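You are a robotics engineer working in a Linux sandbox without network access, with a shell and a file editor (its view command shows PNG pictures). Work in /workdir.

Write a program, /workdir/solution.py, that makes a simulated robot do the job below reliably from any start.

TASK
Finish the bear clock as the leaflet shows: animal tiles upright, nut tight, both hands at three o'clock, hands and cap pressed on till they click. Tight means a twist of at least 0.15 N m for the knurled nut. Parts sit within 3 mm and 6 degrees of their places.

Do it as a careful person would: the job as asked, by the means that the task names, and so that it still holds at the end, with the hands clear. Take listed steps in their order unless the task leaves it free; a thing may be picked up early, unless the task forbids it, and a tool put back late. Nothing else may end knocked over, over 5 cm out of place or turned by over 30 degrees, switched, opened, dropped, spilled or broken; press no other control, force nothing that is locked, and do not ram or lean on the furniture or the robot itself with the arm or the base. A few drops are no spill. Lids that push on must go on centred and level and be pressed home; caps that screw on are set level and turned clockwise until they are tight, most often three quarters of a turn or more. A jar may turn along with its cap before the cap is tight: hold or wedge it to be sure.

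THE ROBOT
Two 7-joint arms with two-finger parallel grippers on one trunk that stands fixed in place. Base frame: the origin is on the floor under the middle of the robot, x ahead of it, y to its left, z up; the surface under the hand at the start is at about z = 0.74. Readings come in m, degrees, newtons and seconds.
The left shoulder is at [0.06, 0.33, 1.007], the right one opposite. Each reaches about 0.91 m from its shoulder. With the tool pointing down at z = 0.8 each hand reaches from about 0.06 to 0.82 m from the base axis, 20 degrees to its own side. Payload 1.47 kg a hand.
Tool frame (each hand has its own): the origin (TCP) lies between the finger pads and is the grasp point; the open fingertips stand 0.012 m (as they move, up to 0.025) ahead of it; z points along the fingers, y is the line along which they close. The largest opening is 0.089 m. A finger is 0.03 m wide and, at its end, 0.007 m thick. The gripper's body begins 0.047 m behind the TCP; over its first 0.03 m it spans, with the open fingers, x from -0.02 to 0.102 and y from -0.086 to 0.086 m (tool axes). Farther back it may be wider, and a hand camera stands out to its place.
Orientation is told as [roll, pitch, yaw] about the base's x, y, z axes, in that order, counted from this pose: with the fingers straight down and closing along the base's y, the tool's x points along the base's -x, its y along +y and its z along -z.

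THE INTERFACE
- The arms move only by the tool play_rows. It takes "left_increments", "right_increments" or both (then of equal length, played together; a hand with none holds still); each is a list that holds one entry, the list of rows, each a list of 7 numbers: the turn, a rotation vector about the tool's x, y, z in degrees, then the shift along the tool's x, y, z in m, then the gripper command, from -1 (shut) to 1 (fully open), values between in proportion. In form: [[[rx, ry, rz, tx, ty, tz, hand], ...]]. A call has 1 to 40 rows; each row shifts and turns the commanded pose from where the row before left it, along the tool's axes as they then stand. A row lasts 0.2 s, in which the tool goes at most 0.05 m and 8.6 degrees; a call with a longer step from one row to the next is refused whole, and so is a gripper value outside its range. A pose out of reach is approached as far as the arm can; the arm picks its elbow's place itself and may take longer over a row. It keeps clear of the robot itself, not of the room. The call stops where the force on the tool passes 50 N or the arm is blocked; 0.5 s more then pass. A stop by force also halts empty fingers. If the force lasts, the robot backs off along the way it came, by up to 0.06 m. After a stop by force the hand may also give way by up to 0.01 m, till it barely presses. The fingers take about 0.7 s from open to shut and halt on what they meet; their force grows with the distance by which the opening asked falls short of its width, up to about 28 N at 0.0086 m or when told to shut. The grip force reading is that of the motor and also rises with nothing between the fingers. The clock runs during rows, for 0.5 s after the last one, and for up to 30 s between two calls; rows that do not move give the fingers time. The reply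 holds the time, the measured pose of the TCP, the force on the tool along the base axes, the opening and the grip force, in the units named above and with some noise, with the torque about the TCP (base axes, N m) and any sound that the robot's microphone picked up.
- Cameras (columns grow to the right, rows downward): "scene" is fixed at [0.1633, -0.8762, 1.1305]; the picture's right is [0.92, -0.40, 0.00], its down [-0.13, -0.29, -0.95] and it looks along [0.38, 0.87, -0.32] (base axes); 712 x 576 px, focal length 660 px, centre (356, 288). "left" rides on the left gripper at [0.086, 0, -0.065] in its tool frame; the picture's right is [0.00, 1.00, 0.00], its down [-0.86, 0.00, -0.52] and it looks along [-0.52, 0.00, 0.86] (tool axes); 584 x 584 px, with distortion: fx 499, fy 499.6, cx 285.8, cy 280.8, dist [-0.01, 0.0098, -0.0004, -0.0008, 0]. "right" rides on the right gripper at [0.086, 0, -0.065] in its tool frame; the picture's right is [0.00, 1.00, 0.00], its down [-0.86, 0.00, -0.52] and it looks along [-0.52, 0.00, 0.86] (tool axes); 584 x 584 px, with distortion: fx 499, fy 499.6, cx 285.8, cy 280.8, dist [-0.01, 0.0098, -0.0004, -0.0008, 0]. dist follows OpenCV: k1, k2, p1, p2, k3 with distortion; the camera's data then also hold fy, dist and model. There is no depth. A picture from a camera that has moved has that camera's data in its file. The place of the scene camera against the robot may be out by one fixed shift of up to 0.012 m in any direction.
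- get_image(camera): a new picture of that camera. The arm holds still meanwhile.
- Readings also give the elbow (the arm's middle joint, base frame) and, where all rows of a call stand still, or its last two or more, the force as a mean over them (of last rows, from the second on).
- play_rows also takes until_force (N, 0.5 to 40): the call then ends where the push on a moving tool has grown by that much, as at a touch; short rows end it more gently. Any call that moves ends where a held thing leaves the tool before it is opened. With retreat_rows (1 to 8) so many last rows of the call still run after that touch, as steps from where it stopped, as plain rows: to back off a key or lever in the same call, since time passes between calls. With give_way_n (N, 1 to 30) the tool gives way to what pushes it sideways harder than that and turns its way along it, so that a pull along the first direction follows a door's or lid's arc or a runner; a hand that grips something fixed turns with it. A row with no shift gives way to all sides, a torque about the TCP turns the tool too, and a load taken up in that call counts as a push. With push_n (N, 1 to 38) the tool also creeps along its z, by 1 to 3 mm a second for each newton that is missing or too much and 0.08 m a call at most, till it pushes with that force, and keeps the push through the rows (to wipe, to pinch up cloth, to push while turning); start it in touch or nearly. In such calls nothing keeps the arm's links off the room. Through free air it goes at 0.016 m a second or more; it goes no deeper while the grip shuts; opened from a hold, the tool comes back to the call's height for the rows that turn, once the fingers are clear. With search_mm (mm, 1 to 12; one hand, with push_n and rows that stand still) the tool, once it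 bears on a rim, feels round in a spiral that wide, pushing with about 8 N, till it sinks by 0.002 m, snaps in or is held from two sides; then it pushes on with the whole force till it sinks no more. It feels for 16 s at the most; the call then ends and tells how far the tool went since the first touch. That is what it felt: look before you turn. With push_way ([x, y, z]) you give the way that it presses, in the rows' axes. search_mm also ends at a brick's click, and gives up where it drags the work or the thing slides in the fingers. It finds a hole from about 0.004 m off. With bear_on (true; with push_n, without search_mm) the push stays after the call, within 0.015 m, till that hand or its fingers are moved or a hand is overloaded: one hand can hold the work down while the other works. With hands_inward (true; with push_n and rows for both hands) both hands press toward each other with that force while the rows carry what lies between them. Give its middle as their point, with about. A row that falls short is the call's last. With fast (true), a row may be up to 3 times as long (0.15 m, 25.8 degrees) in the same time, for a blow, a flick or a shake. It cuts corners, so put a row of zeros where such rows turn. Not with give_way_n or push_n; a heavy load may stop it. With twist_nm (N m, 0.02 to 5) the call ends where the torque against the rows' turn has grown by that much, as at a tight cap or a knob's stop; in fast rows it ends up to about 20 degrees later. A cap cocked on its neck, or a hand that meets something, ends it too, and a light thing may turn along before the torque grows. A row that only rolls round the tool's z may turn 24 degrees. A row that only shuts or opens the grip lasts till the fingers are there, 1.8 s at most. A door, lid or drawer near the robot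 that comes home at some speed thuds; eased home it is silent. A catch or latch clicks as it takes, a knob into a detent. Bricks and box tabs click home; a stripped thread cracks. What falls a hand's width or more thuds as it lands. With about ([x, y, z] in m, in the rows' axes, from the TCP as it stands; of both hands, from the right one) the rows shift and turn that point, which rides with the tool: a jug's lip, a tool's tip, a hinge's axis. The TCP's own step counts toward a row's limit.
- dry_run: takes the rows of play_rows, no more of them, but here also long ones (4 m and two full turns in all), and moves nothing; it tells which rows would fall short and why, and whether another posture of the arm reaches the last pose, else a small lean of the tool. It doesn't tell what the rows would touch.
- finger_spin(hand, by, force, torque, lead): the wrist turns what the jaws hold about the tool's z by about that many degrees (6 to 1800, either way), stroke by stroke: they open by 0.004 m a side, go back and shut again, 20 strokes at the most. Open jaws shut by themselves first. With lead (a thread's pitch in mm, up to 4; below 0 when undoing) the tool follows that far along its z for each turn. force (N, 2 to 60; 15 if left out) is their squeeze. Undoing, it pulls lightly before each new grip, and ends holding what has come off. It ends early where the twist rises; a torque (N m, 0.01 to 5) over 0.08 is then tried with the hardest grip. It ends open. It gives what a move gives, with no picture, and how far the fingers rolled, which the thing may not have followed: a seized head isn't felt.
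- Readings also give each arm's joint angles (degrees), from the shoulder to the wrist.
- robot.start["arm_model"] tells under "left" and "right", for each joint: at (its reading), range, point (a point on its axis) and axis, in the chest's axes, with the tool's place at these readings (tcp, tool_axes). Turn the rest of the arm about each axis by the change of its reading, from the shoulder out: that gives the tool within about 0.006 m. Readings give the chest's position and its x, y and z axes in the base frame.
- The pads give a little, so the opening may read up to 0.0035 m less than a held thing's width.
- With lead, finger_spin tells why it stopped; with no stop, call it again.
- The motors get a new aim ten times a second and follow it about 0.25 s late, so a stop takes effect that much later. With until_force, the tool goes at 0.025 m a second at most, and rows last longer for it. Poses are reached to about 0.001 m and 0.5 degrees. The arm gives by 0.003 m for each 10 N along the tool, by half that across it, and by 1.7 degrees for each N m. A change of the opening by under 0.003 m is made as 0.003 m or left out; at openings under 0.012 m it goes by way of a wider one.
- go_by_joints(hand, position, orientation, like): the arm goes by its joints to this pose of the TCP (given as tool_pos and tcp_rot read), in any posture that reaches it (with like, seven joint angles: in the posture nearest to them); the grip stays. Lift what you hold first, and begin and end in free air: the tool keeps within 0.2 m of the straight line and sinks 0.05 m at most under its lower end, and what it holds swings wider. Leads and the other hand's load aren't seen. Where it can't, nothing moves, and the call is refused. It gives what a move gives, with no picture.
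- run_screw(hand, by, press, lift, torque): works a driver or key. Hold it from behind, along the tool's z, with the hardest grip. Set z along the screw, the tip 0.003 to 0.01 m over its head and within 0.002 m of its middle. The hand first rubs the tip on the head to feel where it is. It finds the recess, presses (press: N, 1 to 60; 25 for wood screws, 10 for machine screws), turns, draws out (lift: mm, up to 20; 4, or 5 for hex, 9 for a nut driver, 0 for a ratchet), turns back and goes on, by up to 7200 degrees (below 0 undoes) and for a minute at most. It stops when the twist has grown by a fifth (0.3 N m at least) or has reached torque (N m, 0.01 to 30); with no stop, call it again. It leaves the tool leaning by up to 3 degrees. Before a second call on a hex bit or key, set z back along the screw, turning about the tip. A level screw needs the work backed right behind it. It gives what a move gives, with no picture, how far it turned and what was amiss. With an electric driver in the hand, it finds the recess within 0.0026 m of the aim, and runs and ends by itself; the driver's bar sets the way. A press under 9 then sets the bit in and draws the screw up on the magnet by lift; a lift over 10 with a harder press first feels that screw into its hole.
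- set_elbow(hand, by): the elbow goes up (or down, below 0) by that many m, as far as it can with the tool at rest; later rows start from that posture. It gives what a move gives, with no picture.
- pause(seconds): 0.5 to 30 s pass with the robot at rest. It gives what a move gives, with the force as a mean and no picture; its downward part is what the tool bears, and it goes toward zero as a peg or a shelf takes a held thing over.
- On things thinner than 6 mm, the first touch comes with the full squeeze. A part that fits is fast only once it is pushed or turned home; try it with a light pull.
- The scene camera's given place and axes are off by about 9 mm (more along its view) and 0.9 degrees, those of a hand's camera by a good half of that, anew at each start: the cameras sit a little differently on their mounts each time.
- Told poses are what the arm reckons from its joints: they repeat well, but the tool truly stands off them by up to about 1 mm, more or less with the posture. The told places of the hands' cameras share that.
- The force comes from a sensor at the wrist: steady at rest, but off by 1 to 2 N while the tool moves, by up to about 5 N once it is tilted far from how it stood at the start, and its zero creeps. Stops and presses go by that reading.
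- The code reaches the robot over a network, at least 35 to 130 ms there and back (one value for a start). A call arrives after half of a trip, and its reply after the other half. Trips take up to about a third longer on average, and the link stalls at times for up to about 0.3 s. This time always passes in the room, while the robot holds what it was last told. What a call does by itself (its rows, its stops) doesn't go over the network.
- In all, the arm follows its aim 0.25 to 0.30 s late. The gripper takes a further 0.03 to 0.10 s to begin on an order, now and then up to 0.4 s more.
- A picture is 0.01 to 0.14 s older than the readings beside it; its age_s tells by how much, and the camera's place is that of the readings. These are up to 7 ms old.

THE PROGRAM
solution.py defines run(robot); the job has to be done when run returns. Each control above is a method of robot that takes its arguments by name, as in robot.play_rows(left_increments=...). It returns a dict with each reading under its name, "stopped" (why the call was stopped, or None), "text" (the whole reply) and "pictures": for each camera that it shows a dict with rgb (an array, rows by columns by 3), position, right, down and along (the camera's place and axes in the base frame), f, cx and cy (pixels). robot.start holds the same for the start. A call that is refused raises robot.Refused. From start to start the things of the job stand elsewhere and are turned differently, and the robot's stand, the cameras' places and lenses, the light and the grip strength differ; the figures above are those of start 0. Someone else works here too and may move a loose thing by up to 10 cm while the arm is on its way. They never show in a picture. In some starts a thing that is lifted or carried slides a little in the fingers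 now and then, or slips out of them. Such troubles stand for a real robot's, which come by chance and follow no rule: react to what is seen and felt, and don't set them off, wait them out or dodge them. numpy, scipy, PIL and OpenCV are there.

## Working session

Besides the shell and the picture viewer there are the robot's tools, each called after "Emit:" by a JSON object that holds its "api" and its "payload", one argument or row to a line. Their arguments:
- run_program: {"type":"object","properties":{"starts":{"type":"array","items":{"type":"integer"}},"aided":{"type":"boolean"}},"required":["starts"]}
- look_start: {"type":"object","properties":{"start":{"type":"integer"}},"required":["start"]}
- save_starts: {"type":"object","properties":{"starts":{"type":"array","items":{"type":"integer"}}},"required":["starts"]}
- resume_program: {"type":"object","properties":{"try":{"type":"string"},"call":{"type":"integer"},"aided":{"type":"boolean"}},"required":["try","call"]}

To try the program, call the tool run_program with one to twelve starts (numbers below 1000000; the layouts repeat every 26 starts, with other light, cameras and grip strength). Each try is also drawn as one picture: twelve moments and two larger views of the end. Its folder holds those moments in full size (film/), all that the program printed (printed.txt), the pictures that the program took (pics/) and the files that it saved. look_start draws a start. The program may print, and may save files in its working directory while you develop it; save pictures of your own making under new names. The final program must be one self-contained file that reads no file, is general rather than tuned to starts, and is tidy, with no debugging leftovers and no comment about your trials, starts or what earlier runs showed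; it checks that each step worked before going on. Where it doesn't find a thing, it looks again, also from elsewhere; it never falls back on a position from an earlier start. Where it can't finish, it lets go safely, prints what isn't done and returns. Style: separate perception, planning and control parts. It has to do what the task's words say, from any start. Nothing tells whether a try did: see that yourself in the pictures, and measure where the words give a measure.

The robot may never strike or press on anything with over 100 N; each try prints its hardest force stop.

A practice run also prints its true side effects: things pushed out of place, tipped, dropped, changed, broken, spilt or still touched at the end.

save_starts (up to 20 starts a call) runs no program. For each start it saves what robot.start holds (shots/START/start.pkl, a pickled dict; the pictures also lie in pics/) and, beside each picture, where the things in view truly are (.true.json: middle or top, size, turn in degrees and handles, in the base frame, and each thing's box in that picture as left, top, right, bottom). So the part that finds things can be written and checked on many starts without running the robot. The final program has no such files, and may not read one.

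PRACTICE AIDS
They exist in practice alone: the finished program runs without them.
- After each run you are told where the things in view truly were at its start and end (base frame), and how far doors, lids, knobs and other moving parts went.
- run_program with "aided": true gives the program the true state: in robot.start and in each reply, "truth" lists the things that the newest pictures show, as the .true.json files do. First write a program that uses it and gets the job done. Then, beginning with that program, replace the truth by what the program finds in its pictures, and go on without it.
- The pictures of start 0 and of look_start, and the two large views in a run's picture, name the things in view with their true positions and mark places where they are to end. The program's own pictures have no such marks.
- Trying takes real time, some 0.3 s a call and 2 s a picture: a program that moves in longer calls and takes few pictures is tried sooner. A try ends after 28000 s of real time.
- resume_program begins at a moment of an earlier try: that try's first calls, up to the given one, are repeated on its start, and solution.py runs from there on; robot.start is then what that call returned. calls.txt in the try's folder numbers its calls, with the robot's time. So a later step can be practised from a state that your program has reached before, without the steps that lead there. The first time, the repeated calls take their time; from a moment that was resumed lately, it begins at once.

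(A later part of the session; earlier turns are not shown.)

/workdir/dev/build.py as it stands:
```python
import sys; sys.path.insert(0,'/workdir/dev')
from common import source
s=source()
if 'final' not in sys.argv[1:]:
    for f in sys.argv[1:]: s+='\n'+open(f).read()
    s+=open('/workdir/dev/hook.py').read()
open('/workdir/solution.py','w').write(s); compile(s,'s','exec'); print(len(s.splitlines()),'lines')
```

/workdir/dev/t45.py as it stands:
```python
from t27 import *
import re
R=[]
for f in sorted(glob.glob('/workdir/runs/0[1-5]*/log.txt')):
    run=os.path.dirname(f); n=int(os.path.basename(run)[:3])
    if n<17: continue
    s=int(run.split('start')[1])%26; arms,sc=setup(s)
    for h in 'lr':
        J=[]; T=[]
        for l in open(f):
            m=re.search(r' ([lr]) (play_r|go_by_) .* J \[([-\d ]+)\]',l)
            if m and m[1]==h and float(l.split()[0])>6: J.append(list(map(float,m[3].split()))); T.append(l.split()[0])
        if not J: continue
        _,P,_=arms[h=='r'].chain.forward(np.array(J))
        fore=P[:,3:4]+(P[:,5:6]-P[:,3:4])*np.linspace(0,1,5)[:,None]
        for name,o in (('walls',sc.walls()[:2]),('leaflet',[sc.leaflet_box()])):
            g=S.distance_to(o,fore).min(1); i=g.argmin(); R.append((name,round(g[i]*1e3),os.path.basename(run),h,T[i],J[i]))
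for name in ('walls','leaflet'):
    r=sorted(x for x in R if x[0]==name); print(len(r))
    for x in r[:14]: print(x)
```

```bash
cd /workdir; OMP_NUM_THREADS=1 python dev/t45.py | cut -c1-160; cat dev/t47.py | head -40
```

```text
173
('walls', 72, '021_start14', 'l', '329.5', [-31.0, 57.0, 26.0, 74.0, 34.0, 70.0, -121.0])
('walls', 85, '049_start3', 'l', '217.4', [-22.0, 69.0, 12.0, 65.0, 58.0, 83.0, -133.0])
('walls', 93, '050_start2037', 'l', '434.1', [-21.0, 78.0, 15.0, 49.0, 55.0, 86.0, -126.0])
('walls', 101, '050_start45', 'l', '603.3', [-22.0, 58.0, 20.0, 74.0, 39.0, 67.0, -120.0])
('walls', 103, '051_start3', 'l', '671.9', [-30.0, 70.0, 29.0, 68.0, 42.0, 74.0, -127.0])
('walls', 113, '025_start75', 'l', '101.3', [-13.0, 62.0, 3.0, 46.0, 22.0, 62.0, -72.0])
('walls', 124, '021_start3', 'l', '156.5', [-33.0, 49.0, 25.0, 100.0, 46.0, 62.0, -136.0])
('walls', 130, '019_start50', 'l', '48.2', [36.0, -31.0, 1.0, 151.0, 2.0, 32.0, -1.0])
('walls', 138, '050_start2021', 'l', '545.3', [-16.0, 49.0, 13.0, 89.0, 52.0, 51.0, -120.0])
('walls', 148, '025_start65', 'l', '111.2', [-4.0, 41.0, 0.0, 84.0, 0.0, 55.0, 99.0])
('walls', 154, '019_start39', 'l', '97.3', [-4.0, 42.0, 1.0, 83.0, -1.0, 56.0, -81.0])
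('walls', 155, '025_start67', 'l', '64.5', [-16.0, 58.0, 2.0, 63.0, 9.0, 54.0, -63.0])
('walls', 156, '050_start7', 'l', '95.4', [-10.0, 48.0, -1.0, 82.0, 18.0, 45.0, 107.0])
('walls', 158, '019_start40', 'l', '64.2', [-8.0, 33.0, 0.0, 103.0, 0.0, 44.0, -66.0])
173
('leaflet', 206, '034_start1014', 'l', '156.7', [1.0, 68.0, -2.0, 52.0, -18.0, 38.0, 42.0])
('leaflet', 210, '022_start52', 'l', '637.3', [1.0, 67.0, -2.0, 53.0, -18.0, 38.0, 42.0])
('leaflet', 220, '025_start64', 'l', '62.7', [-5.0, 73.0, 3.0, 48.0, 27.0, 26.0, -44.0])
('leaflet', 220, '025_start69', 'r', '495.0', [2.0, 72.0, 3.0, 50.0, 29.0, 27.0, -49.0])
('leaflet', 221, '019_start43', 'r', '409.4', [2.0, 72.0, 3.0, 49.0, 30.0, 28.0, -50.0])
('leaflet', 231, '025_start68', 'l', '614.4', [-5.0, 62.0, 0.0, 57.0, -8.0, 54.0, 44.0])
('leaflet', 234, '019_start42', 'l', '552.5', [-5.0, 62.0, -1.0, 57.0, -7.0, 54.0, 43.0])
('leaflet', 234, '023_start42', 'l', '168.9', [-5.0, 62.0, -1.0, 57.0, -6.0, 54.0, 43.0])
('leaflet', 235, '022_start62', 'l', '265.9', [-1.0, 74.0, 3.0, 42.0, 30.0, 45.0, -65.0])
('leaflet', 237, '022_start61', 'l', '654.2', [13.0, 62.0, 0.0, 57.0, 9.0, 56.0, -53.0])
('leaflet', 240, '019_start50', 'r', '417.1', [3.0, 51.0, 0.0, 75.0, 1.0, 55.0, 102.0])
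('leaflet', 245, '019_start46', 'l', '556.5', [5.0, 65.0, 3.0, 55.0, 7.0, 42.0, -25.0])
('leaflet', 246, '022_start60', 'r', '564.7', [10.0, 78.0, -4.0, 42.0, -36.0, 20.0, 52.0])
('leaflet', 248, '021_start14', 'l', '419.8', [19.0, 66.0, 1.0, 47.0, -17.0, 76.0, -55.0])
from t27 import *
from itertools import product
for s in range(int(sys.argv[1]),26,2):
    res={}
    for R in (.075,.125):
        S.FOREARM_RADIUS=R; arms,sc=setup(s); row=[]; nv=0
        for a in arms:
            side=np.sign(a.rest[1,3]); ob=[*sc.obstacles(),a.keep_out]
            vs=[(sc.clock[:3,3],*x) for x in ((0.42, 0, 28), (0.30, 115, 5), (0.28, 0, 10), (0.30, -115, 5))]
            vs+=[(S.at_height(sc.middle+d,S.TABLE_Z),.36,0,28) for d in [(-0.17, 0.16 * side), (0.14, 0.32 * side), (-0.10, 0.38 * side)]]
            vs+=[(S.at_height(sc.middle+d,S.TABLE_Z),.34,0,15) for d in product((-0.27, -0.05, 0.2),(0.21*side,0.44*side))]
            for v in vs:
                p=S.plan_viewpoint(a.chain,ob,*v)
                nv+= p is None or S.plan_route(a.chain,a.rest,p,.089,ob) is None or S.plan_route(a.chain,p,a.rest,.089,ob) is None
        for st in S.LEAFLET_STEPS:
            p,seats=S.plan_step(arms,sc,st)
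            if p: row.append((round(float(p.cost),1),seats)); sc.loose=[o for o in sc.loose if o is not p.part]
            else: row.append(None)
            sc.done.append(st)
        res[R]=row,nv
    a,b=res.values()
    print(s,'views lost',a[1],b[1],'changed',[(S.LEAFLET_STEPS[i].kind.name,x,y) for i,(x,y) in enumerate(zip(a[0],b[0])) if x!=y and (not x or not y or abs(x[0]-y[0])>.25 or x[1]!=y[1])],flush=True)
```

```bash
cd /workdir; python dev/build.py dev/x7.py
```

```text
2155 lines
```

Emit:
{"api": "run_program", "payload": {
  "starts": [3,45,14,2037]
}}

```text
start 3: the program ran to its end; ended at 953 s after 462 calls; force stops 0; side effects: none; picture: runs/052_start3/film.png
truly, at the start (base frame, m): cow hour tile middle [0.502, 0.13, 0.747], turned -157.0 degrees; flower tile middle [0.503, -0.276, 0.747], turned 141.0 degrees; flower tile middle [0.372, 0.091, 0.747], turned 180.0 degrees; hen hour tile middle [0.575, -0.352, 0.747], turned 163.0 degrees; flower tile middle [0.668, 0.137, 0.747], turned -8.0 degrees; piglet hour tile middle [0.644, -0.217, 0.747], turned -172.0 degrees; flower tile middle [0.564, 0.136, 0.747], turned -153.0 degrees; flower tile middle [0.621, -0.288, 0.747], turned -79.0 degrees; panda hour tile middle [0.728, 0.172, 0.747], turned 101.0 degrees; flower tile middle [0.804, -0.242, 0.747], turned -41.0 degrees; flower tile middle [0.762, 0.253, 0.747], turned -67.0 degrees; flower tile middle [0.709, -0.249, 0.747], turned -97.0 degrees; rosette middle [0.627, 0.398, 0.744], turned -64.0 degrees; knurled nut middle [0.579, 0.269, 0.746], turned 91.0 degrees; short clock hand middle [0.437, -0.374, 0.745], turned -61.0 degrees; long clock hand middle [0.678, -0.486, 0.745], turned 156.0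 degrees
truly, at the end (base frame, m): cow hour tile middle [0.632, -0.146, 0.772], turned -90.0 degrees; flower tile middle [0.503, -0.276, 0.747], turned 141.0 degrees; flower tile middle [0.372, 0.091, 0.747], turned 180.0 degrees; hen hour tile middle [0.738, -0.042, 0.772], turned -90.0 degrees; flower tile middle [0.668, 0.137, 0.747], turned -8.0 degrees; piglet hour tile middle [0.527, -0.042, 0.772], turned -90.0 degrees; flower tile middle [0.564, 0.136, 0.747], turned -153.0 degrees; flower tile middle [0.685, -0.132, 0.772], turned -90.0 degrees; panda hour tile middle [0.633, 0.063, 0.772], turned -90.0 degrees; flower tile middle [0.723, -0.094, 0.772], turned 180.0 degrees; flower tile middle [0.762, 0.253, 0.747], turned -67.0 degrees; flower tile middle [0.56, -0.044, 0.777], turned 170.0 degrees; rosette middle [0.633, -0.042, 0.774], turned -89.0 degrees; knurled nut middle [0.632, -0.042, 0.785], turned -56.0 degrees; short clock hand middle [0.437, -0.374, 0.745], turned -61.0 degrees; long clock hand middle [0.678, -0.486, 0.745], turned 156.0 degrees
72 rosette: it has slid in the fingers
99 rosette: it has slid in the fingers
160 dropped knurled nut
175   stray lean 0 q 0.91 z 776
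357 knurled nut DONE
377 dropped panda tile
397   stray lean 91 q 0.74 z 784
397   clearing True
444   stray lean 91 q 0.93 z 755
496 panda tile DONE
511 dropped cow tile
532   stray lean 89 q 0.69 z 785
585 cow tile DONE
601 dropped hen tile
621   stray lean 0 q 0.83 z 777
648 hen tile DONE
662 dropped piglet tile
682   stray lean 89 q 0.74 z 785
759 piglet tile: it does not go into its place
789 piglet tile DONE
805 dropped pink flower tile
825   stray lean 89 q 0.76 z 784
872 pink flower tile DONE
889 dropped yellow flower tile
909   stray lean 89 q 0.86 z 784
950 yellow flower tile DONE
953 Not done: blue flower tile, green flower tile, pink flower tile, yellow flower tile, blue 
sim time 953.0 calls 462

start 45: the program ran to its end; ended at 827 s after 356 calls; force stops 1, the hardest at 52 N; side effects: none; picture: runs/052_start45/film.png
truly, at the start (base frame, m): cow hour tile middle [0.651, 0.107, 0.747], turned -174.0 degrees; flower tile middle [0.545, -0.283, 0.747], turned -45.0 degrees; flower tile middle [0.603, 0.096, 0.747], turned -99.0 degrees; hen hour tile middle [0.535, -0.36, 0.747], turned 50.0 degrees; flower tile middle [0.787, 0.176, 0.747], turned -92.0 degrees; piglet hour tile middle [0.693, -0.276, 0.747], turned 101.0 degrees; flower tile middle [0.571, 0.156, 0.747], turned -72.0 degrees; flower tile middle [0.638, -0.349, 0.747], turned 86.0 degrees; panda hour tile middle [0.718, 0.176, 0.747], turned -139.0 degrees; flower tile middle [0.771, -0.266, 0.747], turned -49.0 degrees; flower tile middle [0.91, 0.206, 0.747], turned -148.0 degrees; flower tile middle [0.845, -0.332, 0.747], turned -68.0 degrees; rosette middle [0.506, 0.201, 0.744], turned -64.0 degrees; knurled nut middle [0.712, 0.325, 0.746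], turned -134.0 degrees; short clock hand middle [0.481, -0.429, 0.745], turned -10.0 degrees; long clock hand middle [0.666, -0.477, 0.745], turned -40.0 degrees
truly, at the end (base frame, m): cow hour tile middle [0.699, -0.181, 0.772], turned -87.0 degrees; flower tile middle [0.545, -0.283, 0.747], turned -45.0 degrees; flower tile middle [0.678, 0.225, 0.747], turned 72.0 degrees; hen hour tile middle [0.8, -0.071, 0.772], turned -87.0 degrees; flower tile middle [0.787, 0.176, 0.747], turned -92.0 degrees; piglet hour tile middle [0.589, -0.08, 0.772], turned -87.0 degrees; flower tile middle [0.571, 0.156, 0.747], turned -72.0 degrees; flower tile middle [0.751, -0.164, 0.772], turned 93.0 degrees; panda hour tile middle [0.689, 0.03, 0.772], turned -87.0 degrees; flower tile middle [0.787, -0.124, 0.772], turned 3.0 degrees; flower tile middle [0.91, 0.206, 0.747], turned -148.0 degrees; flower tile middle [0.845, -0.332, 0.747], turned -68.0 degrees; rosette middle [0.694, -0.075, 0.774], turned -88.0 degrees; knurled nut middle [0.694, -0.075, 0.785], turned -141.0 degrees; short clock hand middle [0.481, -0.429, 0.745], turned -10.0 degrees; long clock hand middle [0.666, -0.477, 0.745], turned -40.0 degrees
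113 dropped knurled nut
129   stray lean 0 q 0.91 z 776
312 knurled nut DONE
333 dropped panda tile
358   stray lean 171 q 0.93 z 774
405   stray lean 89 q 0.9 z 754
455 panda tile DONE
467 cow tile the fingers closed to 0 mm
498 cow tile DONE
500 hen tile the right arm stopped on its way: stopped (right hand): the force on the tool pas
544 hen tile: the clock is not where it was
583 hen tile DONE
600 dropped piglet tile
618   stray lean 90 q 0.72 z 785
618   clearing True
666   stray lean 89 q 0.92 z 754
714 piglet tile DONE
733 dropped pink flower tile
752   stray lean 91 q 0.83 z 784
807 pink flower tile DONE
807 yellow flower tile no tip plan
824 yellow flower tile DONE
827 Not done: blue flower tile, green flower tile, pink flower tile, yellow flower tile, blue 
sim time 826.9 calls 356

start 14: the program ran to its end; ended at 2178 s after 926 calls; force stops 3, the hardest at 50 N; side effects: none; picture: runs/052_start14/film.png
truly, at the start (base frame, m): cow hour tile middle [0.482, 0.13, 0.747], turned -75.0 degrees; flower tile middle [0.439, -0.08, 0.747], turned -41.0 degrees; flower tile middle [0.453, 0.24, 0.747], turned -63.0 degrees; hen hour tile middle [0.484, -0.255, 0.747], turned -160.0 degrees; flower tile middle [0.568, 0.161, 0.747], turned 151.0 degrees; piglet hour tile middle [0.544, -0.231, 0.747], turned -80.0 degrees; flower tile middle [0.613, 0.25, 0.747], turned 168.0 degrees; flower tile middle [0.634, -0.276, 0.747], turned -68.0 degrees; panda hour tile middle [0.639, 0.154, 0.747], turned -161.0 degrees; flower tile middle [0.686, -0.212, 0.747], turned -22.0 degrees; flower tile middle [0.725, 0.149, 0.747], turned -88.0 degrees; flower tile middle [0.747, -0.3, 0.747], turned 179.0 degrees; rosette middle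 [0.628, 0.401, 0.744], turned 8.0 degrees; knurled nut middle [0.703, 0.283, 0.746], turned -33.0 degrees; short clock hand middle [0.489, -0.39, 0.745], turned -71.0 degrees; long clock hand middle [0.562, -0.384, 0.745], turned 127.0 degrees
truly, at the end (base frame, m): cow hour tile middle [0.633, -0.146, 0.772], turned -90.0 degrees; flower tile middle [0.439, -0.08, 0.747], turned -41.0 degrees; flower tile middle [0.744, 0.267, 0.747], turned -33.0 degrees; hen hour tile middle [0.738, -0.041, 0.772], turned -90.0 degrees; flower tile middle [0.465, -0.215, 0.747], turned 45.0 degrees; piglet hour tile middle [0.716, 0.211, 0.747], turned 73.0 degrees; flower tile middle [0.613, 0.25, 0.747], turned 168.0 degrees; flower tile middle [0.686, -0.133, 0.772], turned -90.0 degrees; panda hour tile middle [0.68, -0.328, 0.747], turned -166.0 degrees; flower tile middle [0.724, -0.095, 0.772], turned 0.0 degrees; flower tile middle [0.725, 0.149, 0.747], turned -88.0 degrees; flower tile middle [0.747, -0.3, 0.747], turned 179.0 degrees; rosette middle [0.632, -0.042, 0.774], turned -45.0 degrees; knurled nut middle [0.633, -0.041, 0.785], turned -76.0 degrees; short clock hand middle [0.489, -0.39, 0.745], turned -71.0 degrees; long clock hand middle [0.562, -0.384, 0.745], turned 127.0 degrees
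93 knurled nut it no longer lies as it did
99 knurled nut: it no longer lies as it did
117   stray lean 0 q 0.84 z 746
284 knurled nut DONE
304 dropped panda tile
322   stray lean 179 q 0.91 z 744
365   stray lean 91 q 0.8 z 754
452   stray lean 179 q 0.88 z 746
496   stray lean 91 q 0.73 z 754
583   stray lean 178 q 0.94 z 746
624   stray lean 91 q 0.78 z 755
692   stray lean 178 q 0.89 z 745
734   stray lean 91 q 0.75 z 755
823   stray lean 179 q 0.86 z 746
865   stray lean 91 q 0.73 z 754
899 panda tile FAILED
919 dropped cow tile
939   stray lean 90 q 0.82 z 785
990   stray lean 179 q 0.99 z 747
990   clearing True
1079   stray lean 89 q 0.65 z 785
1112 A view is left out: the right arm stopped on its way: stopped (right hand): the force on t
1140 cow tile DONE
1157 dropped hen tile
1176   stray lean 0 q 0.91 z 777
1200 hen tile: it has slid in the fingers
1235 hen tile DONE
1294   stray lean 178 q 0.84 z 745
1294 piglet tile no tip plan
1332   stray lean 178 q 0.7 z 746
1339 piglet tile: it no longer lies as it did
1359   stray lean 179 q 0.73 z 747
1366 piglet tile: it no longer lies as it did
1385   stray lean 179 q 0.7 z 746
1392 piglet tile: it no longer lies as it did
1411   stray lean 178 q 0.68 z 747
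1418 piglet tile: it no longer lies as it did
1439   stray lean 179 q 0.68 z 747
1448 piglet tile: it no longer lies as it did
1469   stray lean 179 q 0.7 z 747
1477 piglet tile: it no longer lies as it did
1498   stray lean 179 q 0.7 z 746
1508 piglet tile: it no longer lies as it did
1530   stray lean 179 q 0.69 z 745
1539 piglet tile: it no longer lies as it did
1561   stray lean 179 q 0.7 z 747
1569 piglet tile: it no longer lies as it did
1575 piglet tile FAILED
1620   stray lean 0 q 0.82 z 747
1677   stray lean 0 q 0.82 z 747
1783 dropped pink flower tile
1800   stray lean 91 q 0.75 z 784
2013   stray lean 36 q 0.91 z 754
2070 pink flower tile DONE
2091 dropped yellow flower tile
2122   stray lean 88 q 0.72 z 783
2155 A view is left out: the right arm stopped on its way: stopped (right hand): the force on t
2156 A view is left out: the right arm stopped on its way: stopped (right hand): the force on t
2175 yellow flower tile DONE
2178 Not done: panda tile, piglet tile, blue flower tile, green flower tile, pink flower tile, 
sim time 2177.8 calls 926

start 2037: the program ran to its end; ended at 914 s after 423 calls; force stops 0; side effects: none; picture: runs/052_start2037/film.png
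truly, at the start (base frame, m): cow hour tile middle [0.549, 0.156, 0.747], turned 105.0 degrees; flower tile middle [0.411, 0.179, 0.747], turned 43.0 degrees; hen hour tile middle [0.565, -0.278, 0.747], turned 29.0 degrees; flower tile middle [0.637, 0.131, 0.747], turned -86.0 degrees; piglet hour tile middle [0.57, -0.223, 0.747], turned -28.0 degrees; flower tile middle [0.463, 0.094, 0.747], turned -173.0 degrees; flower tile middle [0.638, -0.26, 0.747], turned -111.0 degrees; panda hour tile middle [0.658, 0.195, 0.747], turned 104.0 degrees; flower tile middle [0.743, -0.253, 0.747], turned -26.0 degrees; flower tile middle [0.686, 0.136, 0.747], turned -22.0 degrees; flower tile middle [0.727, -0.308, 0.747], turned -125.0 degrees; rosette middle [0.6, 0.275, 0.744], turned -63.0 degrees; knurled nut middle [0.58, 0.351, 0.746], turned -13.0 degrees; short clock hand middle [0.616, -0.408, 0.745], turned -147.0 degrees; long clock hand middle [0.722, -0.383, 0.745], turned -48.0 degrees; centre cap middle [0.759, 0.139, 0.746], turned 166.0 degrees
truly, at the end (base frame, m): cow hour tile middle [0.633, -0.147, 0.772], turned -90.0 degrees; flower tile middle [0.453, -0.215, 0.747], turned -87.0 degrees; flower tile middle [0.724, -0.094, 0.772], turned 0.0 degrees; hen hour tile middle [0.737, -0.041, 0.772], turned -90.0 degrees; flower tile middle [0.637, 0.131, 0.747], turned -86.0 degrees; piglet hour tile middle [0.527, -0.042, 0.772], turned -90.0 degrees; flower tile middle [0.463, 0.094, 0.747], turned -173.0 degrees; flower tile middle [0.685, -0.133, 0.772], turned 90.0 degrees; panda hour tile middle [0.632, 0.062, 0.772], turned -90.0 degrees; flower tile middle [0.482, -0.212, 0.747], turned -176.0 degrees; flower tile middle [0.686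, 0.136, 0.747], turned -22.0 degrees; flower tile middle [0.727, -0.308, 0.747], turned -125.0 degrees; rosette middle [0.633, -0.041, 0.774], turned -90.0 degrees; knurled nut middle [0.632, -0.042, 0.785], turned -27.0 degrees; short clock hand middle [0.616, -0.408, 0.745], turned -147.0 degrees; long clock hand middle [0.722, -0.383, 0.745], turned -48.0 degrees
75 rosette: it has slid in the fingers
139 dropped knurled nut
156   stray lean 0 q 0.92 z 776
334 knurled nut DONE
354 dropped panda tile
374   stray lean 92 q 0.71 z 784
426 panda tile DONE
444 dropped cow tile
464   stray lean 89 q 0.78 z 785
464   clearing True
511   stray lean 89 q 0.89 z 755
561 cow tile DONE
576 dropped hen tile
596   stray lean 88 q 0.77 z 784
647 hen tile DONE
662 dropped piglet tile
682   stray lean 88 q 0.73 z 785
730 piglet tile DONE
745 dropped pink flower tile
764   stray lean 90 q 0.81 z 785
802 pink flower tile: the fingers did not get down to it
830 pink flower tile DONE
844 dropped yellow flower tile
864   stray lean 89 q 0.81 z 784
911 yellow flower tile DONE
914 Not done: blue flower tile, green flower tile, pink flower tile, yellow flower tile, blue 
sim time 914.1 calls 423
```

```bash
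cd /workdir; grep -c leant runs/052_*/log.txt; echo; grep -n -B7 -A5 "force on the tool" runs/052_start45/log.txt | cut -c1-300; echo ======; grep -n -B5 -A3 "force on the tool" runs/052_start14/log.txt | cut -c1-300
```

```text
runs/052_start14/log.txt:0
runs/052_start2037/log.txt:0
runs/052_start3/log.txt:0
runs/052_start45/log.txt:0

250- 495.5    SUNK True cow tile [ 0.59  0.22 -0.47 -0.02  0.04  0.14]
251- 496.6 #179 r play_r 1  [ 683.2 -203.5  798.8] F [-0.2, 0.7, -0.1] Mz -0.02 w 0.0399 J [-41  66  58  87 -10  50 -89]  
252- 497.9 #180 r play_r 3  [ 683.3 -203.8  843.5] F [-0.3, 0.4, -0.2] Mz -0.01 w 0.0399 J [-42  61  60  87  -8  53 -87]  
253- 497.9 #181 picture 46 right pose-aim [ 0.08  0.17 -0.19 -0.01  0.03  0.11]
254- 497.9    clock [-0.01  0.12 -0.52  0.01  0.04  0.  ]
255- 497.9    SEATED True cow tile [ 0.18  0.44  0.25 -0.4   0.44 -0.14] 0.95
256- 497.9 PRINT cow tile DONE
257: 499.9 #182 r go_by_   [ 634.7 -220.   797. ] F [-0.6, 0.6, -0.4] Mz -0.02 w 0.0399 J [-27  42  38  99  -5  48 -71] {'stops so far': '1, the hardest at 52 N'} stopped (right hand): the force on the tool passed its limit at 52 N (the readings are from after the stop); the commanded pose is now th
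258: 499.9 PRINT hen tile the right arm stopped on its way: stopped (right hand): the force on the tool passed its limit at 52 N (the readings are from after the stop); the commanded pose is now the measured one
259- 501.1 #183 r play_r 1  [ 635.  -220.8  797.2] F [-0.2, 0.5, -0.2] Mz -0.01 w 0.0508 J [-27  42  38  99  -5  48 -71] {'stops so far': '1, the hardest at 52 N'} 
260- 502.4 #184 r play_r 3  [ 635.5 -220.5  842.5] F [-0.1, 0.5, -0.2] Mz 0.01 w 0.0508 J [-29  38  40  97  -3  53 -71] {'stops so far': '1, the hardest at 52 N'} 
261- 502.4 PLAN hen tile False ('right', array([ 535.52, -361.5 ]), 'tilt', 0, 'cost', np.float64(2.82)) 1.8s
262- 505.2 #185 r play_r 1  [ 635.5 -220.5  842.4] F [0.1, 0.6, -0.4] Mz 0.01 w 0.0399 J [-29  38  40  97  -3  53 -71] {'stops so far': '1, the hardest at 52 N'} 
263- 508.3 #186 r go_by_   [ 535.8 -361.8  813.9] F [-0.2, 0.1, -0.1] Mz 0.0 w 0.0399 J [ -5  15   1 126  -1  39  37] {'stops so far': '1, the hardest at 52 N'} 
======
561-1103.8 #420 r play_r 6  [ 548.2 -266.1  789.1] F [0.3, -1.2, 0.3] Mz 0.02 w 0.0288 J [ 86  62 -63 118  -1  44 107]  
562-1107.1 #421 r play_r 12 {'until_force': 3} [ 548.9 -265.8  768.9] F [0.7, -1.2, 0.9] Mz -0.02 w 0.0288 J [ 84  64 -61 117   0  43 108]  stopped in row 12 (right hand): TOUCHong as the tool got
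563-1108.1 #422 r play_r 1  [ 548.9 -265.8  768.9] F [0.4, -1.2, 0.8] Mz 0.01 w 0.04 J [ 84  64 -61 117   0  43 108]  
564-1109.3 #423 r play_r 3  [ 548.4 -266.3  813.8] F [0.6, -1.3, 0.6] Mz -0.01 w 0.04 J [ 87  60 -66 119  -2  46 106]  
565-1110.5 #424 r play_r 1  [ 548.4 -266.3  813.9] F [0.3, -1.2, 0.3] Mz 0.01 w 0.0884 J [ 87  60 -66 119  -2  46 106]  
566:1112.2 #425 r go_by_   [ 568.1 -244.7  773. ] F [-0.7, 0.3, 2.1] Mz 0.07 w 0.0891 J [ 72  48 -53 116  -8  39  72] {'stops so far': '1, the hardest at 50 N'} stopped (right hand): the force on the tool passed its limit at 50 N (the readings are from after the stop); the commanded pose is now the 
567:1112.2 PRINT A view is left out: the right arm stopped on its way: stopped (right hand): the force on the tool passed its limit at 50 N (the readings are from after the stop); the commanded pose is now the measured one
568-1116.4 #426 r go_by_   [ 548.8 -267.3  885.7] F [-0.2, 0.4, -1.7] Mz 0.0 w 0.0884 J [  6  10  -4 120  20  51 -98] {'stops so far': '1, the hardest at 50 N'} 
569-1116.4 #427 picture 126 right pose-aim [-0.08 -0.1  -0.22  0.13 -0.2  -0.12]
570-1116.4    parts 1.2s ['hen t 482.7 -255.1 -70 q0.90', 'pink  507.0 -193.3 50 q1.00', 'cow t 547.4 -266.2 -165 q0.95', 'yello 633.0 -275.5 22 q0.88', 'long  588.1 -363.8 -143 q0.99', 'short 480.9 -370.1 -71 q0.96']
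--
1287-2146.7 #904 r play_r 6  [ 514.4 -226.4  788. ] F [0.6, -0.4, 0.0] Mz -0.04 w 0.0288 J [ 99  61 -64 129 -10  36 112] {'stops so far': '1, the hardest at 50 N'} 
1288-2149.9 #905 r play_r 12 {'until_force': 3} [ 514.2 -226.1  766.4] F [0.8, -0.1, 0.6] Mz -0.06 w 0.0288 J [ 97  64 -62 128  -9  34 114] {'stops so far': '1, the hardest at 50 N'} stopped in row 12 (right hand): TOUCHong as the tool got
1289-2150.9 #906 r play_r 1  [ 514.1 -226.1  766.4] F [1.1, -0.3, 0.2] Mz -0.09 w 0.04 J [ 97  64 -62 128  -9  34 114] {'stops so far': '1, the hardest at 50 N'} 
1290-2152.2 #907 r play_r 3  [ 513.2 -226.8  811.7] F [0.9, -0.2, 0.0] Mz -0.08 w 0.04 J [101  59 -68 130 -11  37 111] {'stops so far': '1, the hardest at 50 N'} 
1291-2153.4 #908 r play_r 1  [ 513.3 -226.7  811.5] F [1.1, -0.2, 0.3] Mz -0.1 w 0.0889 J [101  59 -68 130 -11  37 111] {'stops so far': '1, the hardest at 50 N'} 
1292:2155.0 #909 r go_by_   [ 484.3 -270.3  776.9] F [0.4, -0.6, 2.1] Mz -0.02 w 0.0891 J [ 85  46 -58 128 -11  45  85] {'stops so far': '2, the hardest at 50 N'} stopped (right hand): the force on the tool passed its limit at 50 N (the readings are from after the stop); the commanded pose is now th
1293:2155.0 PRINT A view is left out: the right arm stopped on its way: stopped (right hand): the force on the tool passed its limit at 50 N (the readings are from after the stop); the commanded pose is now the measured one
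1294:2156.5 #910 r go_by_   [ 462.1 -274.5  763.6] F [-2.1, -0.6, 8.5] Mz -0.01 w 0.0865 J [ 69  35 -42 127 -23  52  93] {'stops so far': '3, the hardest at 50 N'} stopped (right hand): the force on the tool passed its limit at 50 N (the readings are from after the stop); the commanded pose is now t
1295:2156.5 PRINT A view is left out: the right arm stopped on its way: stopped (right hand): the force on the tool passed its limit at 50 N (the readings are from after the stop); the commanded pose is now the measured one
1296-2158.3 #911 r go_by_   [ 517.  -232.7  885.4] F [0.1, 0.5, 0.6] Mz 0.0 w 0.0856 J [ 17   5   1 126 -20  49  98] {'stops so far': '3, the hardest at 50 N'} 
1297-2158.3 #912 picture 291 right pose-aim [ 0.37  0.27  0.21 -0.03  0.   -0.27]
1298-2158.3    parts 0.8s ['yello 464.3 -214.0 46 q0.96', 'yello 632.7 -275.1 22 q0.92']
```

View /workdir/runs/052_start14/film.png

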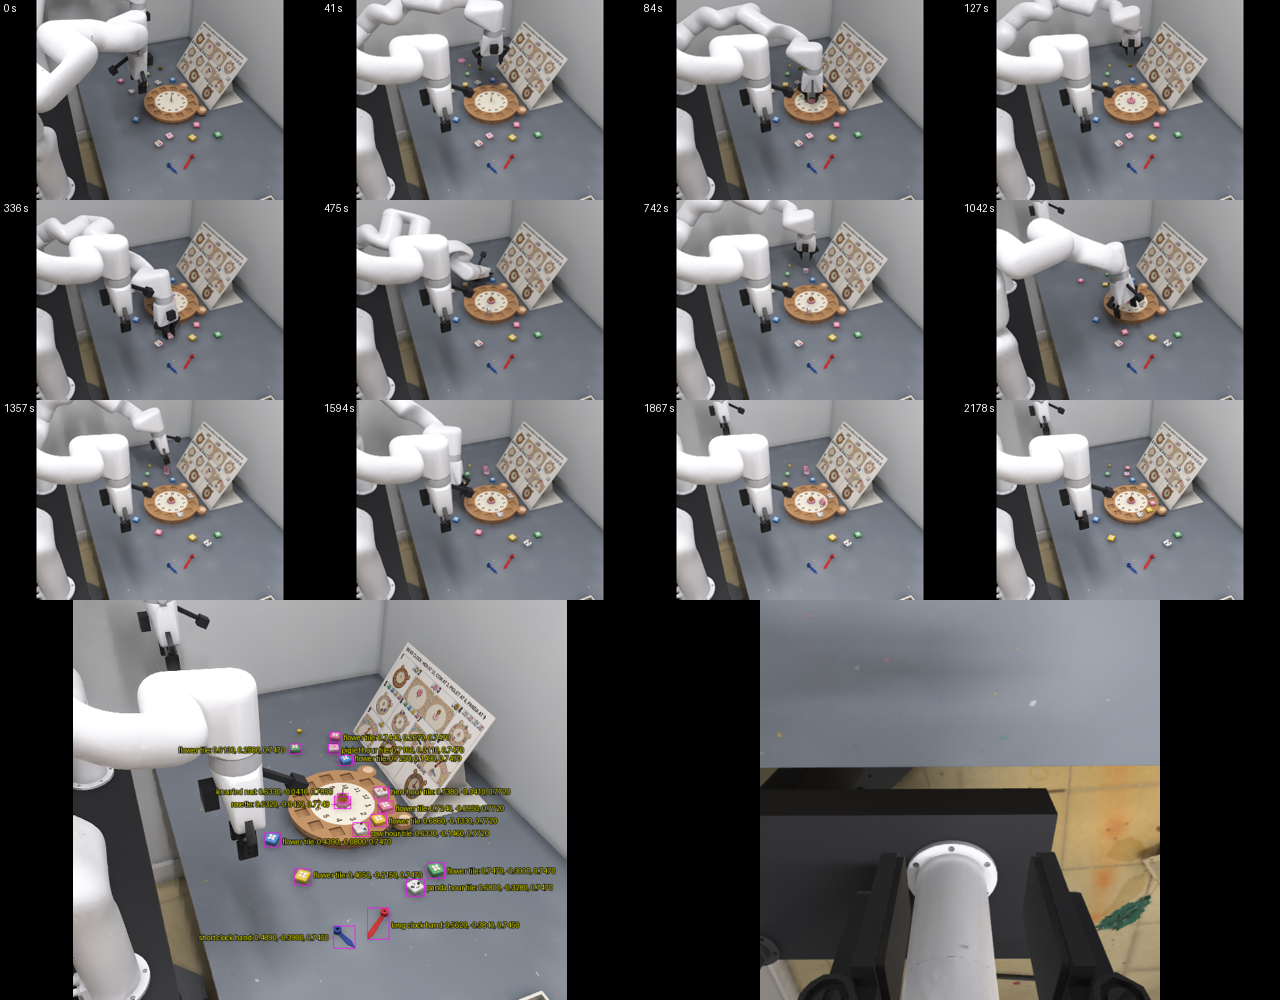

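```bash
cd /workdir; grep -n "parts\|STRAY\|DROPPED\|PRINT\|PLAN\|picture" runs/052_start14/log.txt | awk '$2+0<470 || $1+0<330' | cut -c1-330 | sed -n 1,110p
```

```text
6:  13.5 #6 picture 0 right pose-aim [ 0.   -0.04 -0.1   0.13  0.2  -0.05]
9:  17.0 #8 picture 1 right pose-aim [-0.31  0.02 -0.34 -0.18  0.1  -0.2 ]
12:  20.3 #10 picture 2 right pose-aim [ 0.06  0.75  0.14  0.   -0.   -0.  ]
15:  23.7 #12 picture 3 right pose-aim [ 0.25 -0.36 -0.39 -0.01 -0.3   0.1 ]
19:  27.0 #14 picture 4 right pose-aim [-0.4   0.04  0.35  0.1   0.1  -0.  ]
21:  29.1 #16 picture 5 right pose-aim [ 0.72  0.17 -0.18  0.05 -0.3   0.09]
23:  31.9 #18 picture 6 right pose-aim [-0.25 -0.11 -0.02  0.16  0.1  -0.11]
26:  37.3 #21 picture 7 left pose-aim [-0.16  0.05  0.54  0.09 -0.2   0.02]
29:  40.7 #23 picture 8 left pose-aim [ 0.21  0.48 -0.59  0.12 -0.   -0.22]
32:  44.0 #25 picture 9 left pose-aim [ 0.02  0.23  0.34 -0.14  0.1   0.2 ]
35:  47.4 #27 picture 10 left pose-aim [ 0.71 -0.05  0.15  0.08 -0.1   0.24]
39:  50.7 #29 picture 11 left pose-aim [ 0.2  -0.22 -0.35  0.07  0.    0.06]
41:  52.7 #31 picture 12 left pose-aim [1.14 0.22 0.04 0.03 0.   0.13]
43:  55.5 #33 picture 13 left pose-aim [ 0.25 -0.42 -0.32 -0.19  0.1   0.17]
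45:  55.5    parts 1.4s ['blue  437.4 -79.4 49 q0.88', 'hen t 482.5 -254.9 -70 q0.86', 'pigle 542.8 -230.3 11 q0.68', 'yello 632.7 -275.2 22 q0.78']
46:  55.5    parts 1.1s ['yello 633.5 -275.3 23 q0.88', 'green 746.5 -299.5 -0 q0.88']
47:  55.5    parts 1.3s ['yello 633.1 -274.6 22 q0.78', 'long  588.5 -362.7 -143 q0.98', 'short 481.6 -369.3 -70 q0.99']
48:  55.5    parts 0.7s ['pink  452.8 240.2 27 q0.82', 'cow t 481.9 129.5 16 q0.87', 'yello 568.1 160.3 61 q0.79', 'panda 638.8 153.5 -71 q0.87']
49:  55.5    parts 0.7s ['yello 568.5 160.3 61 q0.78', 'green 612.8 250.1 78 q0.82', 'blue  725.0 148.9 2 q0.69', 'knurl 703.6 283.2 27 q0.78', 'cap 655.6 331.9 0 q0.82']
50:  55.5    parts 0.7s ['pink  452.7 240.2 27 q0.73', 'yello 567.9 160.1 61 q0.69', 'green 612.2 249.8 78 q0.91', 'roset 628.0 400.8 9 q0.82', 'knurl 702.8 282.9 27 q0.81', 'cap 655.3 331.6 -0 q0.83']
51:  55.5 PLAN rosette True ('left', array([627.99, 400.84]), 'tilt', 0, 'cost', np.float64(1.35)) 0.1s
54:  66.3 #36 picture 14 left pose-aim [ 0.26  0.03 -0.34  0.09 -0.1  -0.02]
55:  66.3    parts 0.6s ['roset 627.9 401.2 8 q0.94', 'cap 654.9 332.1 0 q0.79']
60:  76.8 #41 picture 15 left pose-aim [-0.23  0.07 -0.21  0.24 -0.   -0.01]
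68:  86.1 #46 picture 16 left pose-aim [ 0.98  0.26 -0.84 -0.07 -0.03  0.  ]
74:  93.2 #50 picture 17 left pose-aim [ 0.22  0.42 -1.1  -0.16 -0.1  -0.24]
75:  93.2    parts 0.7s ['blue  724.6 146.8 2 q0.67', 'knurl 758.4 287.9 1 q0.96', 'cap 655.4 332.3 2 q0.90']
76:  93.2 PRINT knurled nut it no longer lies as it did
79:  96.2 PLAN knurled nut True ('left', array([758.36, 287.93]), 'tilt', 0, 'cost', np.float64(1.06)) 0.1s
82:  98.9 #55 picture 18 left pose-aim [-1.05 -0.18  0.07 -0.08 -0.01  0.23]
83:  98.9    parts 0.6s []
84:  98.9 PRINT knurled nut: it no longer lies as it did
89: 105.6 #60 picture 19 left pose-aim [ 0.27 -0.25  0.58 -0.18  0.1  -0.07]
92: 108.1 #62 picture 20 left pose-aim [-0.14  1.63 -0.65 -0.17 -0.    0.24]
93: 108.1    parts 0.6s ['green 612.0 250.2 78 q0.83', 'knurl 769.6 288.8 2 q0.79', 'cap 655.2 332.1 0 q0.89']
96: 112.0 #64 picture 21 left pose-aim [ 0.08  0.39 -0.27  0.01 -0.2  -0.02]
98: 114.5 #66 picture 22 left pose-aim [-0.23 -0.18 -0.25  0.18 -0.2   0.07]
100: 117.0 #68 picture 23 left pose-aim [ 0.04 -0.02 -0.08  0.11 -0.   -0.02]
101: 117.0 STRAY knurled nut [769.78 288.87 746.19] 0 0.84
102: 117.0 PRINT   stray lean 0 q 0.84 z 746
103: 117.0 PLAN knurled nut True ('left', array([769.78, 288.87]), 'tilt', 0, 'cost', np.float64(1.29)) 0.1s
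106: 128.1 #71 picture 24 left pose-aim [ 0.18 -0.56 -0.02 -0.09  0.03 -0.08]
107: 128.1    parts 0.6s []
112: 137.7 #76 picture 25 left pose-aim [ 0.08  0.1   0.19 -0.08  0.08 -0.01]
122: 283.6 #83 picture 26 left pose-aim [-0.2  -0.25 -0.33 -0.   -0.    0.08]
125: 283.6 PRINT knurled nut DONE
129: 291.4 #87 picture 27 left pose-aim [ 0.32 -0.42  0.01  0.2   0.   -0.01]
130: 291.4    parts 0.7s ['panda 638.9 153.4 -71 q0.92', 'blue  725.2 148.0 2 q0.79']
138: 304.0 DROPPED panda tile [ 593.13 -112.02  796.31] [-0.91 -0.24  0.34] 1.096569484632904
139: 304.0 PRINT dropped panda tile
142: 308.3 #97 picture 28 left pose-aim [-0.23 -0.1  -0.07  0.2   0.1   0.01]
145: 309.5 #99 picture 29 left pose-aim [-0.56 -0.94  0.42  0.17  0.    0.1 ]
146: 309.5    parts 0.7s ['blue  438.3 -80.9 50 q0.90']
149: 318.0 #101 picture 30 left pose-aim [ 0.23 -0.04 -0.08  0.    0.1  -0.  ]
151: 320.2 #103 picture 31 left pose-aim [ 0.05 -0.72 -0.54 -0.16  0.1  -0.09]
153: 321.5 #105 picture 32 left pose-aim [ 0.18 -0.34  0.07 -0.06  0.1  -0.09]
154: 321.5 STRAY panda tile [ 543.31 -230.98  744.45] 179 0.91
155: 321.5 PRINT   stray lean 179 q 0.91 z 744
156: 321.5 PLAN panda tile False ('left', array([ 543.22, -230.96]), 'tilt', 17, 'cost', np.float64(2.81)) 0.3s
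159: 331.8 #108 picture 33 left pose-aim [-0.76  0.34  0.02 -0.13  0.1  -0.1 ]
169: 351.7 #118 picture 34 left pose-aim [-0.05  0.11 -0.21 -0.07 -0.2  -0.11]
170: 351.7    parts 0.7s ['yello 567.6 160.6 61 q0.83', 'green 611.9 250.2 79 q0.84', 'blue  724.0 148.9 2 q0.83']
173: 360.2 #120 picture 35 left pose-aim [-0.38 -0.04  0.74 -0.22 -0.1   0.09]
175: 362.8 #122 picture 36 left pose-aim [-0.11 -0.36 -0.54 -0.02  0.2   0.09]
177: 365.3 #124 picture 37 left pose-aim [ 0.2  -0.33  0.06 -0.15  0.   -0.2 ]
178: 365.3 STRAY panda tile [720.61 234.5  754.42] 91 0.8
179: 365.3 PRINT   stray lean 91 q 0.8 z 754
180: 365.3 PLAN panda tile False ('left', array([724.07, 240.59]), 'tilt', 89, 'cost', np.float64(0.58)) 0.1s
183: 378.1 #127 picture 38 left pose-aim [ 0.6   0.08  0.1   0.    0.1  -0.12]
194: 401.4 #138 picture 39 left pose-aim [-0.24  0.75  0.57  0.13  0.1   0.25]
195: 401.4    parts 0.6s ['yello 567.8 160.6 61 q0.88', 'green 612.1 250.3 79 q0.85', 'pigle 705.5 212.3 145 q0.79', 'blue  724.4 149.0 2 q0.84']
198: 409.1 #140 picture 40 left pose-aim [ 0.12 -0.18 -0.22 -0.12  0.2  -0.17]
200: 411.4 #142 picture 41 left pose-aim [-0.75  0.22  0.14  0.04  0.   -0.08]
202: 413.6 #144 picture 42 left pose-aim [ 0.13  0.33 -0.13  0.23 -0.1   0.09]
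204: 416.7 #146 picture 43 left pose-aim [-0.25  0.27  0.05 -0.24 -0.1  -0.23]
205: 416.7    parts 0.7s ['green 611.5 249.9 78 q0.89', 'pigle 705.0 211.7 145 q0.79', 'blue  724.0 148.2 1 q0.79', 'cap 654.8 332.0 0 q0.89']
208: 426.1 #148 picture 44 left pose-aim [-0.04 -0.26 -0.32  0.22 -0.1  -0.07]
210: 428.3 #150 picture 45 left pose-aim [-0.03 -0.47 -0.22 -0.21  0.1   0.03]
212: 430.7 #152 picture 46 left pose-aim [0.07 0.34 0.54 0.17 0.1  0.12]
214: 440.4 #154 picture 47 left pose-aim [ 0.25  0.39  0.8  -0.12 -0.    0.06]
215: 440.4    parts 0.7s ['green 612.4 250.4 78 q0.80', 'pigle 705.7 212.4 145 q0.64', 'blue  724.7 149.1 2 q0.99', 'cap 655.7 332.5 -1 q0.93']
218: 447.3 #156 picture 48 left pose-aim [-0.14  0.43  0.58  0.02  0.2  -0.06]
220: 449.9 #158 picture 49 left pose-aim [-0.57 -0.16  0.36  0.07  0.    0.13]
222: 452.5 #160 picture 50 left pose-aim [ 0.49 -0.18 -0.18  0.04  0.1  -0.16]
223: 452.5 STRAY panda tile [705.32 211.96 746.05] 179 0.88
224: 452.5 PRINT   stray lean 179 q 0.88 z 746
225: 452.5 PLAN panda tile False ('left', array([705.26, 211.85]), 'tilt', 18, 'cost', np.float64(1.03)) 0.3s
228: 462.9 #163 picture 51 left pose-aim [0.24 0.3  0.45 0.05 0.2  0.18]
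238: 481.8 #173 picture 52 left pose-aim [-0.34  0.03 -0.08 -0.06  0.   -0.16]
239: 481.8    parts 0.7s ['yello 567.6 160.5 60 q0.89', 'green 612.0 250.3 79 q0.85', 'blue  724.1 148.8 2 q0.82']
242: 490.5 #175 picture 53 left pose-aim [-0.78 -0.02  0.26 -0.02  0.    0.07]
244: 493.1 #177 picture 54 left pose-aim [-0.07 -0.31 -0.06  0.21 -0.   -0.03]
246: 495.6 #179 picture 55 left pose-aim [-0.4   0.05  0.47 -0.02 -0.1   0.07]
247: 495.6 STRAY panda tile [719.83 235.5  754.46] 91 0.73
248: 495.6 PRINT   stray lean 91 q 0.73 z 754
249: 495.6 PLAN panda tile False ('left', array([724.7 , 240.52]), 'tilt', 89, 'cost', np.float64(0.76)) 0.1s
252: 508.7 #182 picture 56 left pose-aim [ 0.06  0.3   0.3  -0.   -0.    0.14]
263: 532.3 #193 picture 57 left pose-aim [-0.12  0.09 -0.23  0.21 -0.1  -0.04]
264: 532.3    parts 0.7s ['yello 567.8 160.5 61 q0.87', 'green 612.1 250.3 79 q0.86', 'pigle 710.1 202.3 -14 q0.82', 'blue  724.3 148.9 2 q0.84']
267: 539.5 #195 picture 58 left pose-aim [-0.32 -0.32  0.25  0.16 -0.2   0.09]
269: 541.8 #197 picture 59 left pose-aim [-0.68 -0.45  0.41  0.3  -0.1  -0.  ]
271: 544.0 #199 picture 60 left pose-aim [-0.21  0.09  0.01 -0.03  0.1   0.32]
273: 548.0 #201 picture 61 left pose-aim [-0.11 -0.05 -0.23 -0.11 -0.    0.05]
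274: 548.0    parts 0.7s ['green 611.8 249.9 78 q0.88', 'pigle 709.9 201.7 -14 q0.84', 'blue  724.2 148.0 2 q0.80', 'cap 655.2 331.9 -0 q0.93']
277: 557.5 #203 picture 62 left pose-aim [-0.12 -0.05  0.11  0.15 -0.1   0.19]
279: 559.7 #205 picture 63 left pose-aim [ 0.07  0.48  0.26  0.2   0.1  -0.  ]
281: 561.9 #207 picture 64 left pose-aim [-0.11 -0.1   0.32  0.13  0.1  -0.1 ]
283: 570.9 #209 picture 65 left pose-aim [-0.22 -0.14  0.06 -0.29  0.   -0.04]
284: 570.9    parts 0.7s ['green 612.1 250.4 78 q0.80', 'pigle 710.0 202.5 -14 q0.70', 'blue  724.2 149.1 2 q0.99', 'cap 655.3 332.4 -0 q0.89']
287: 577.8 #211 picture 66 left pose-aim [ 0.47  0.   -0.73  0.29  0.    0.04]
```

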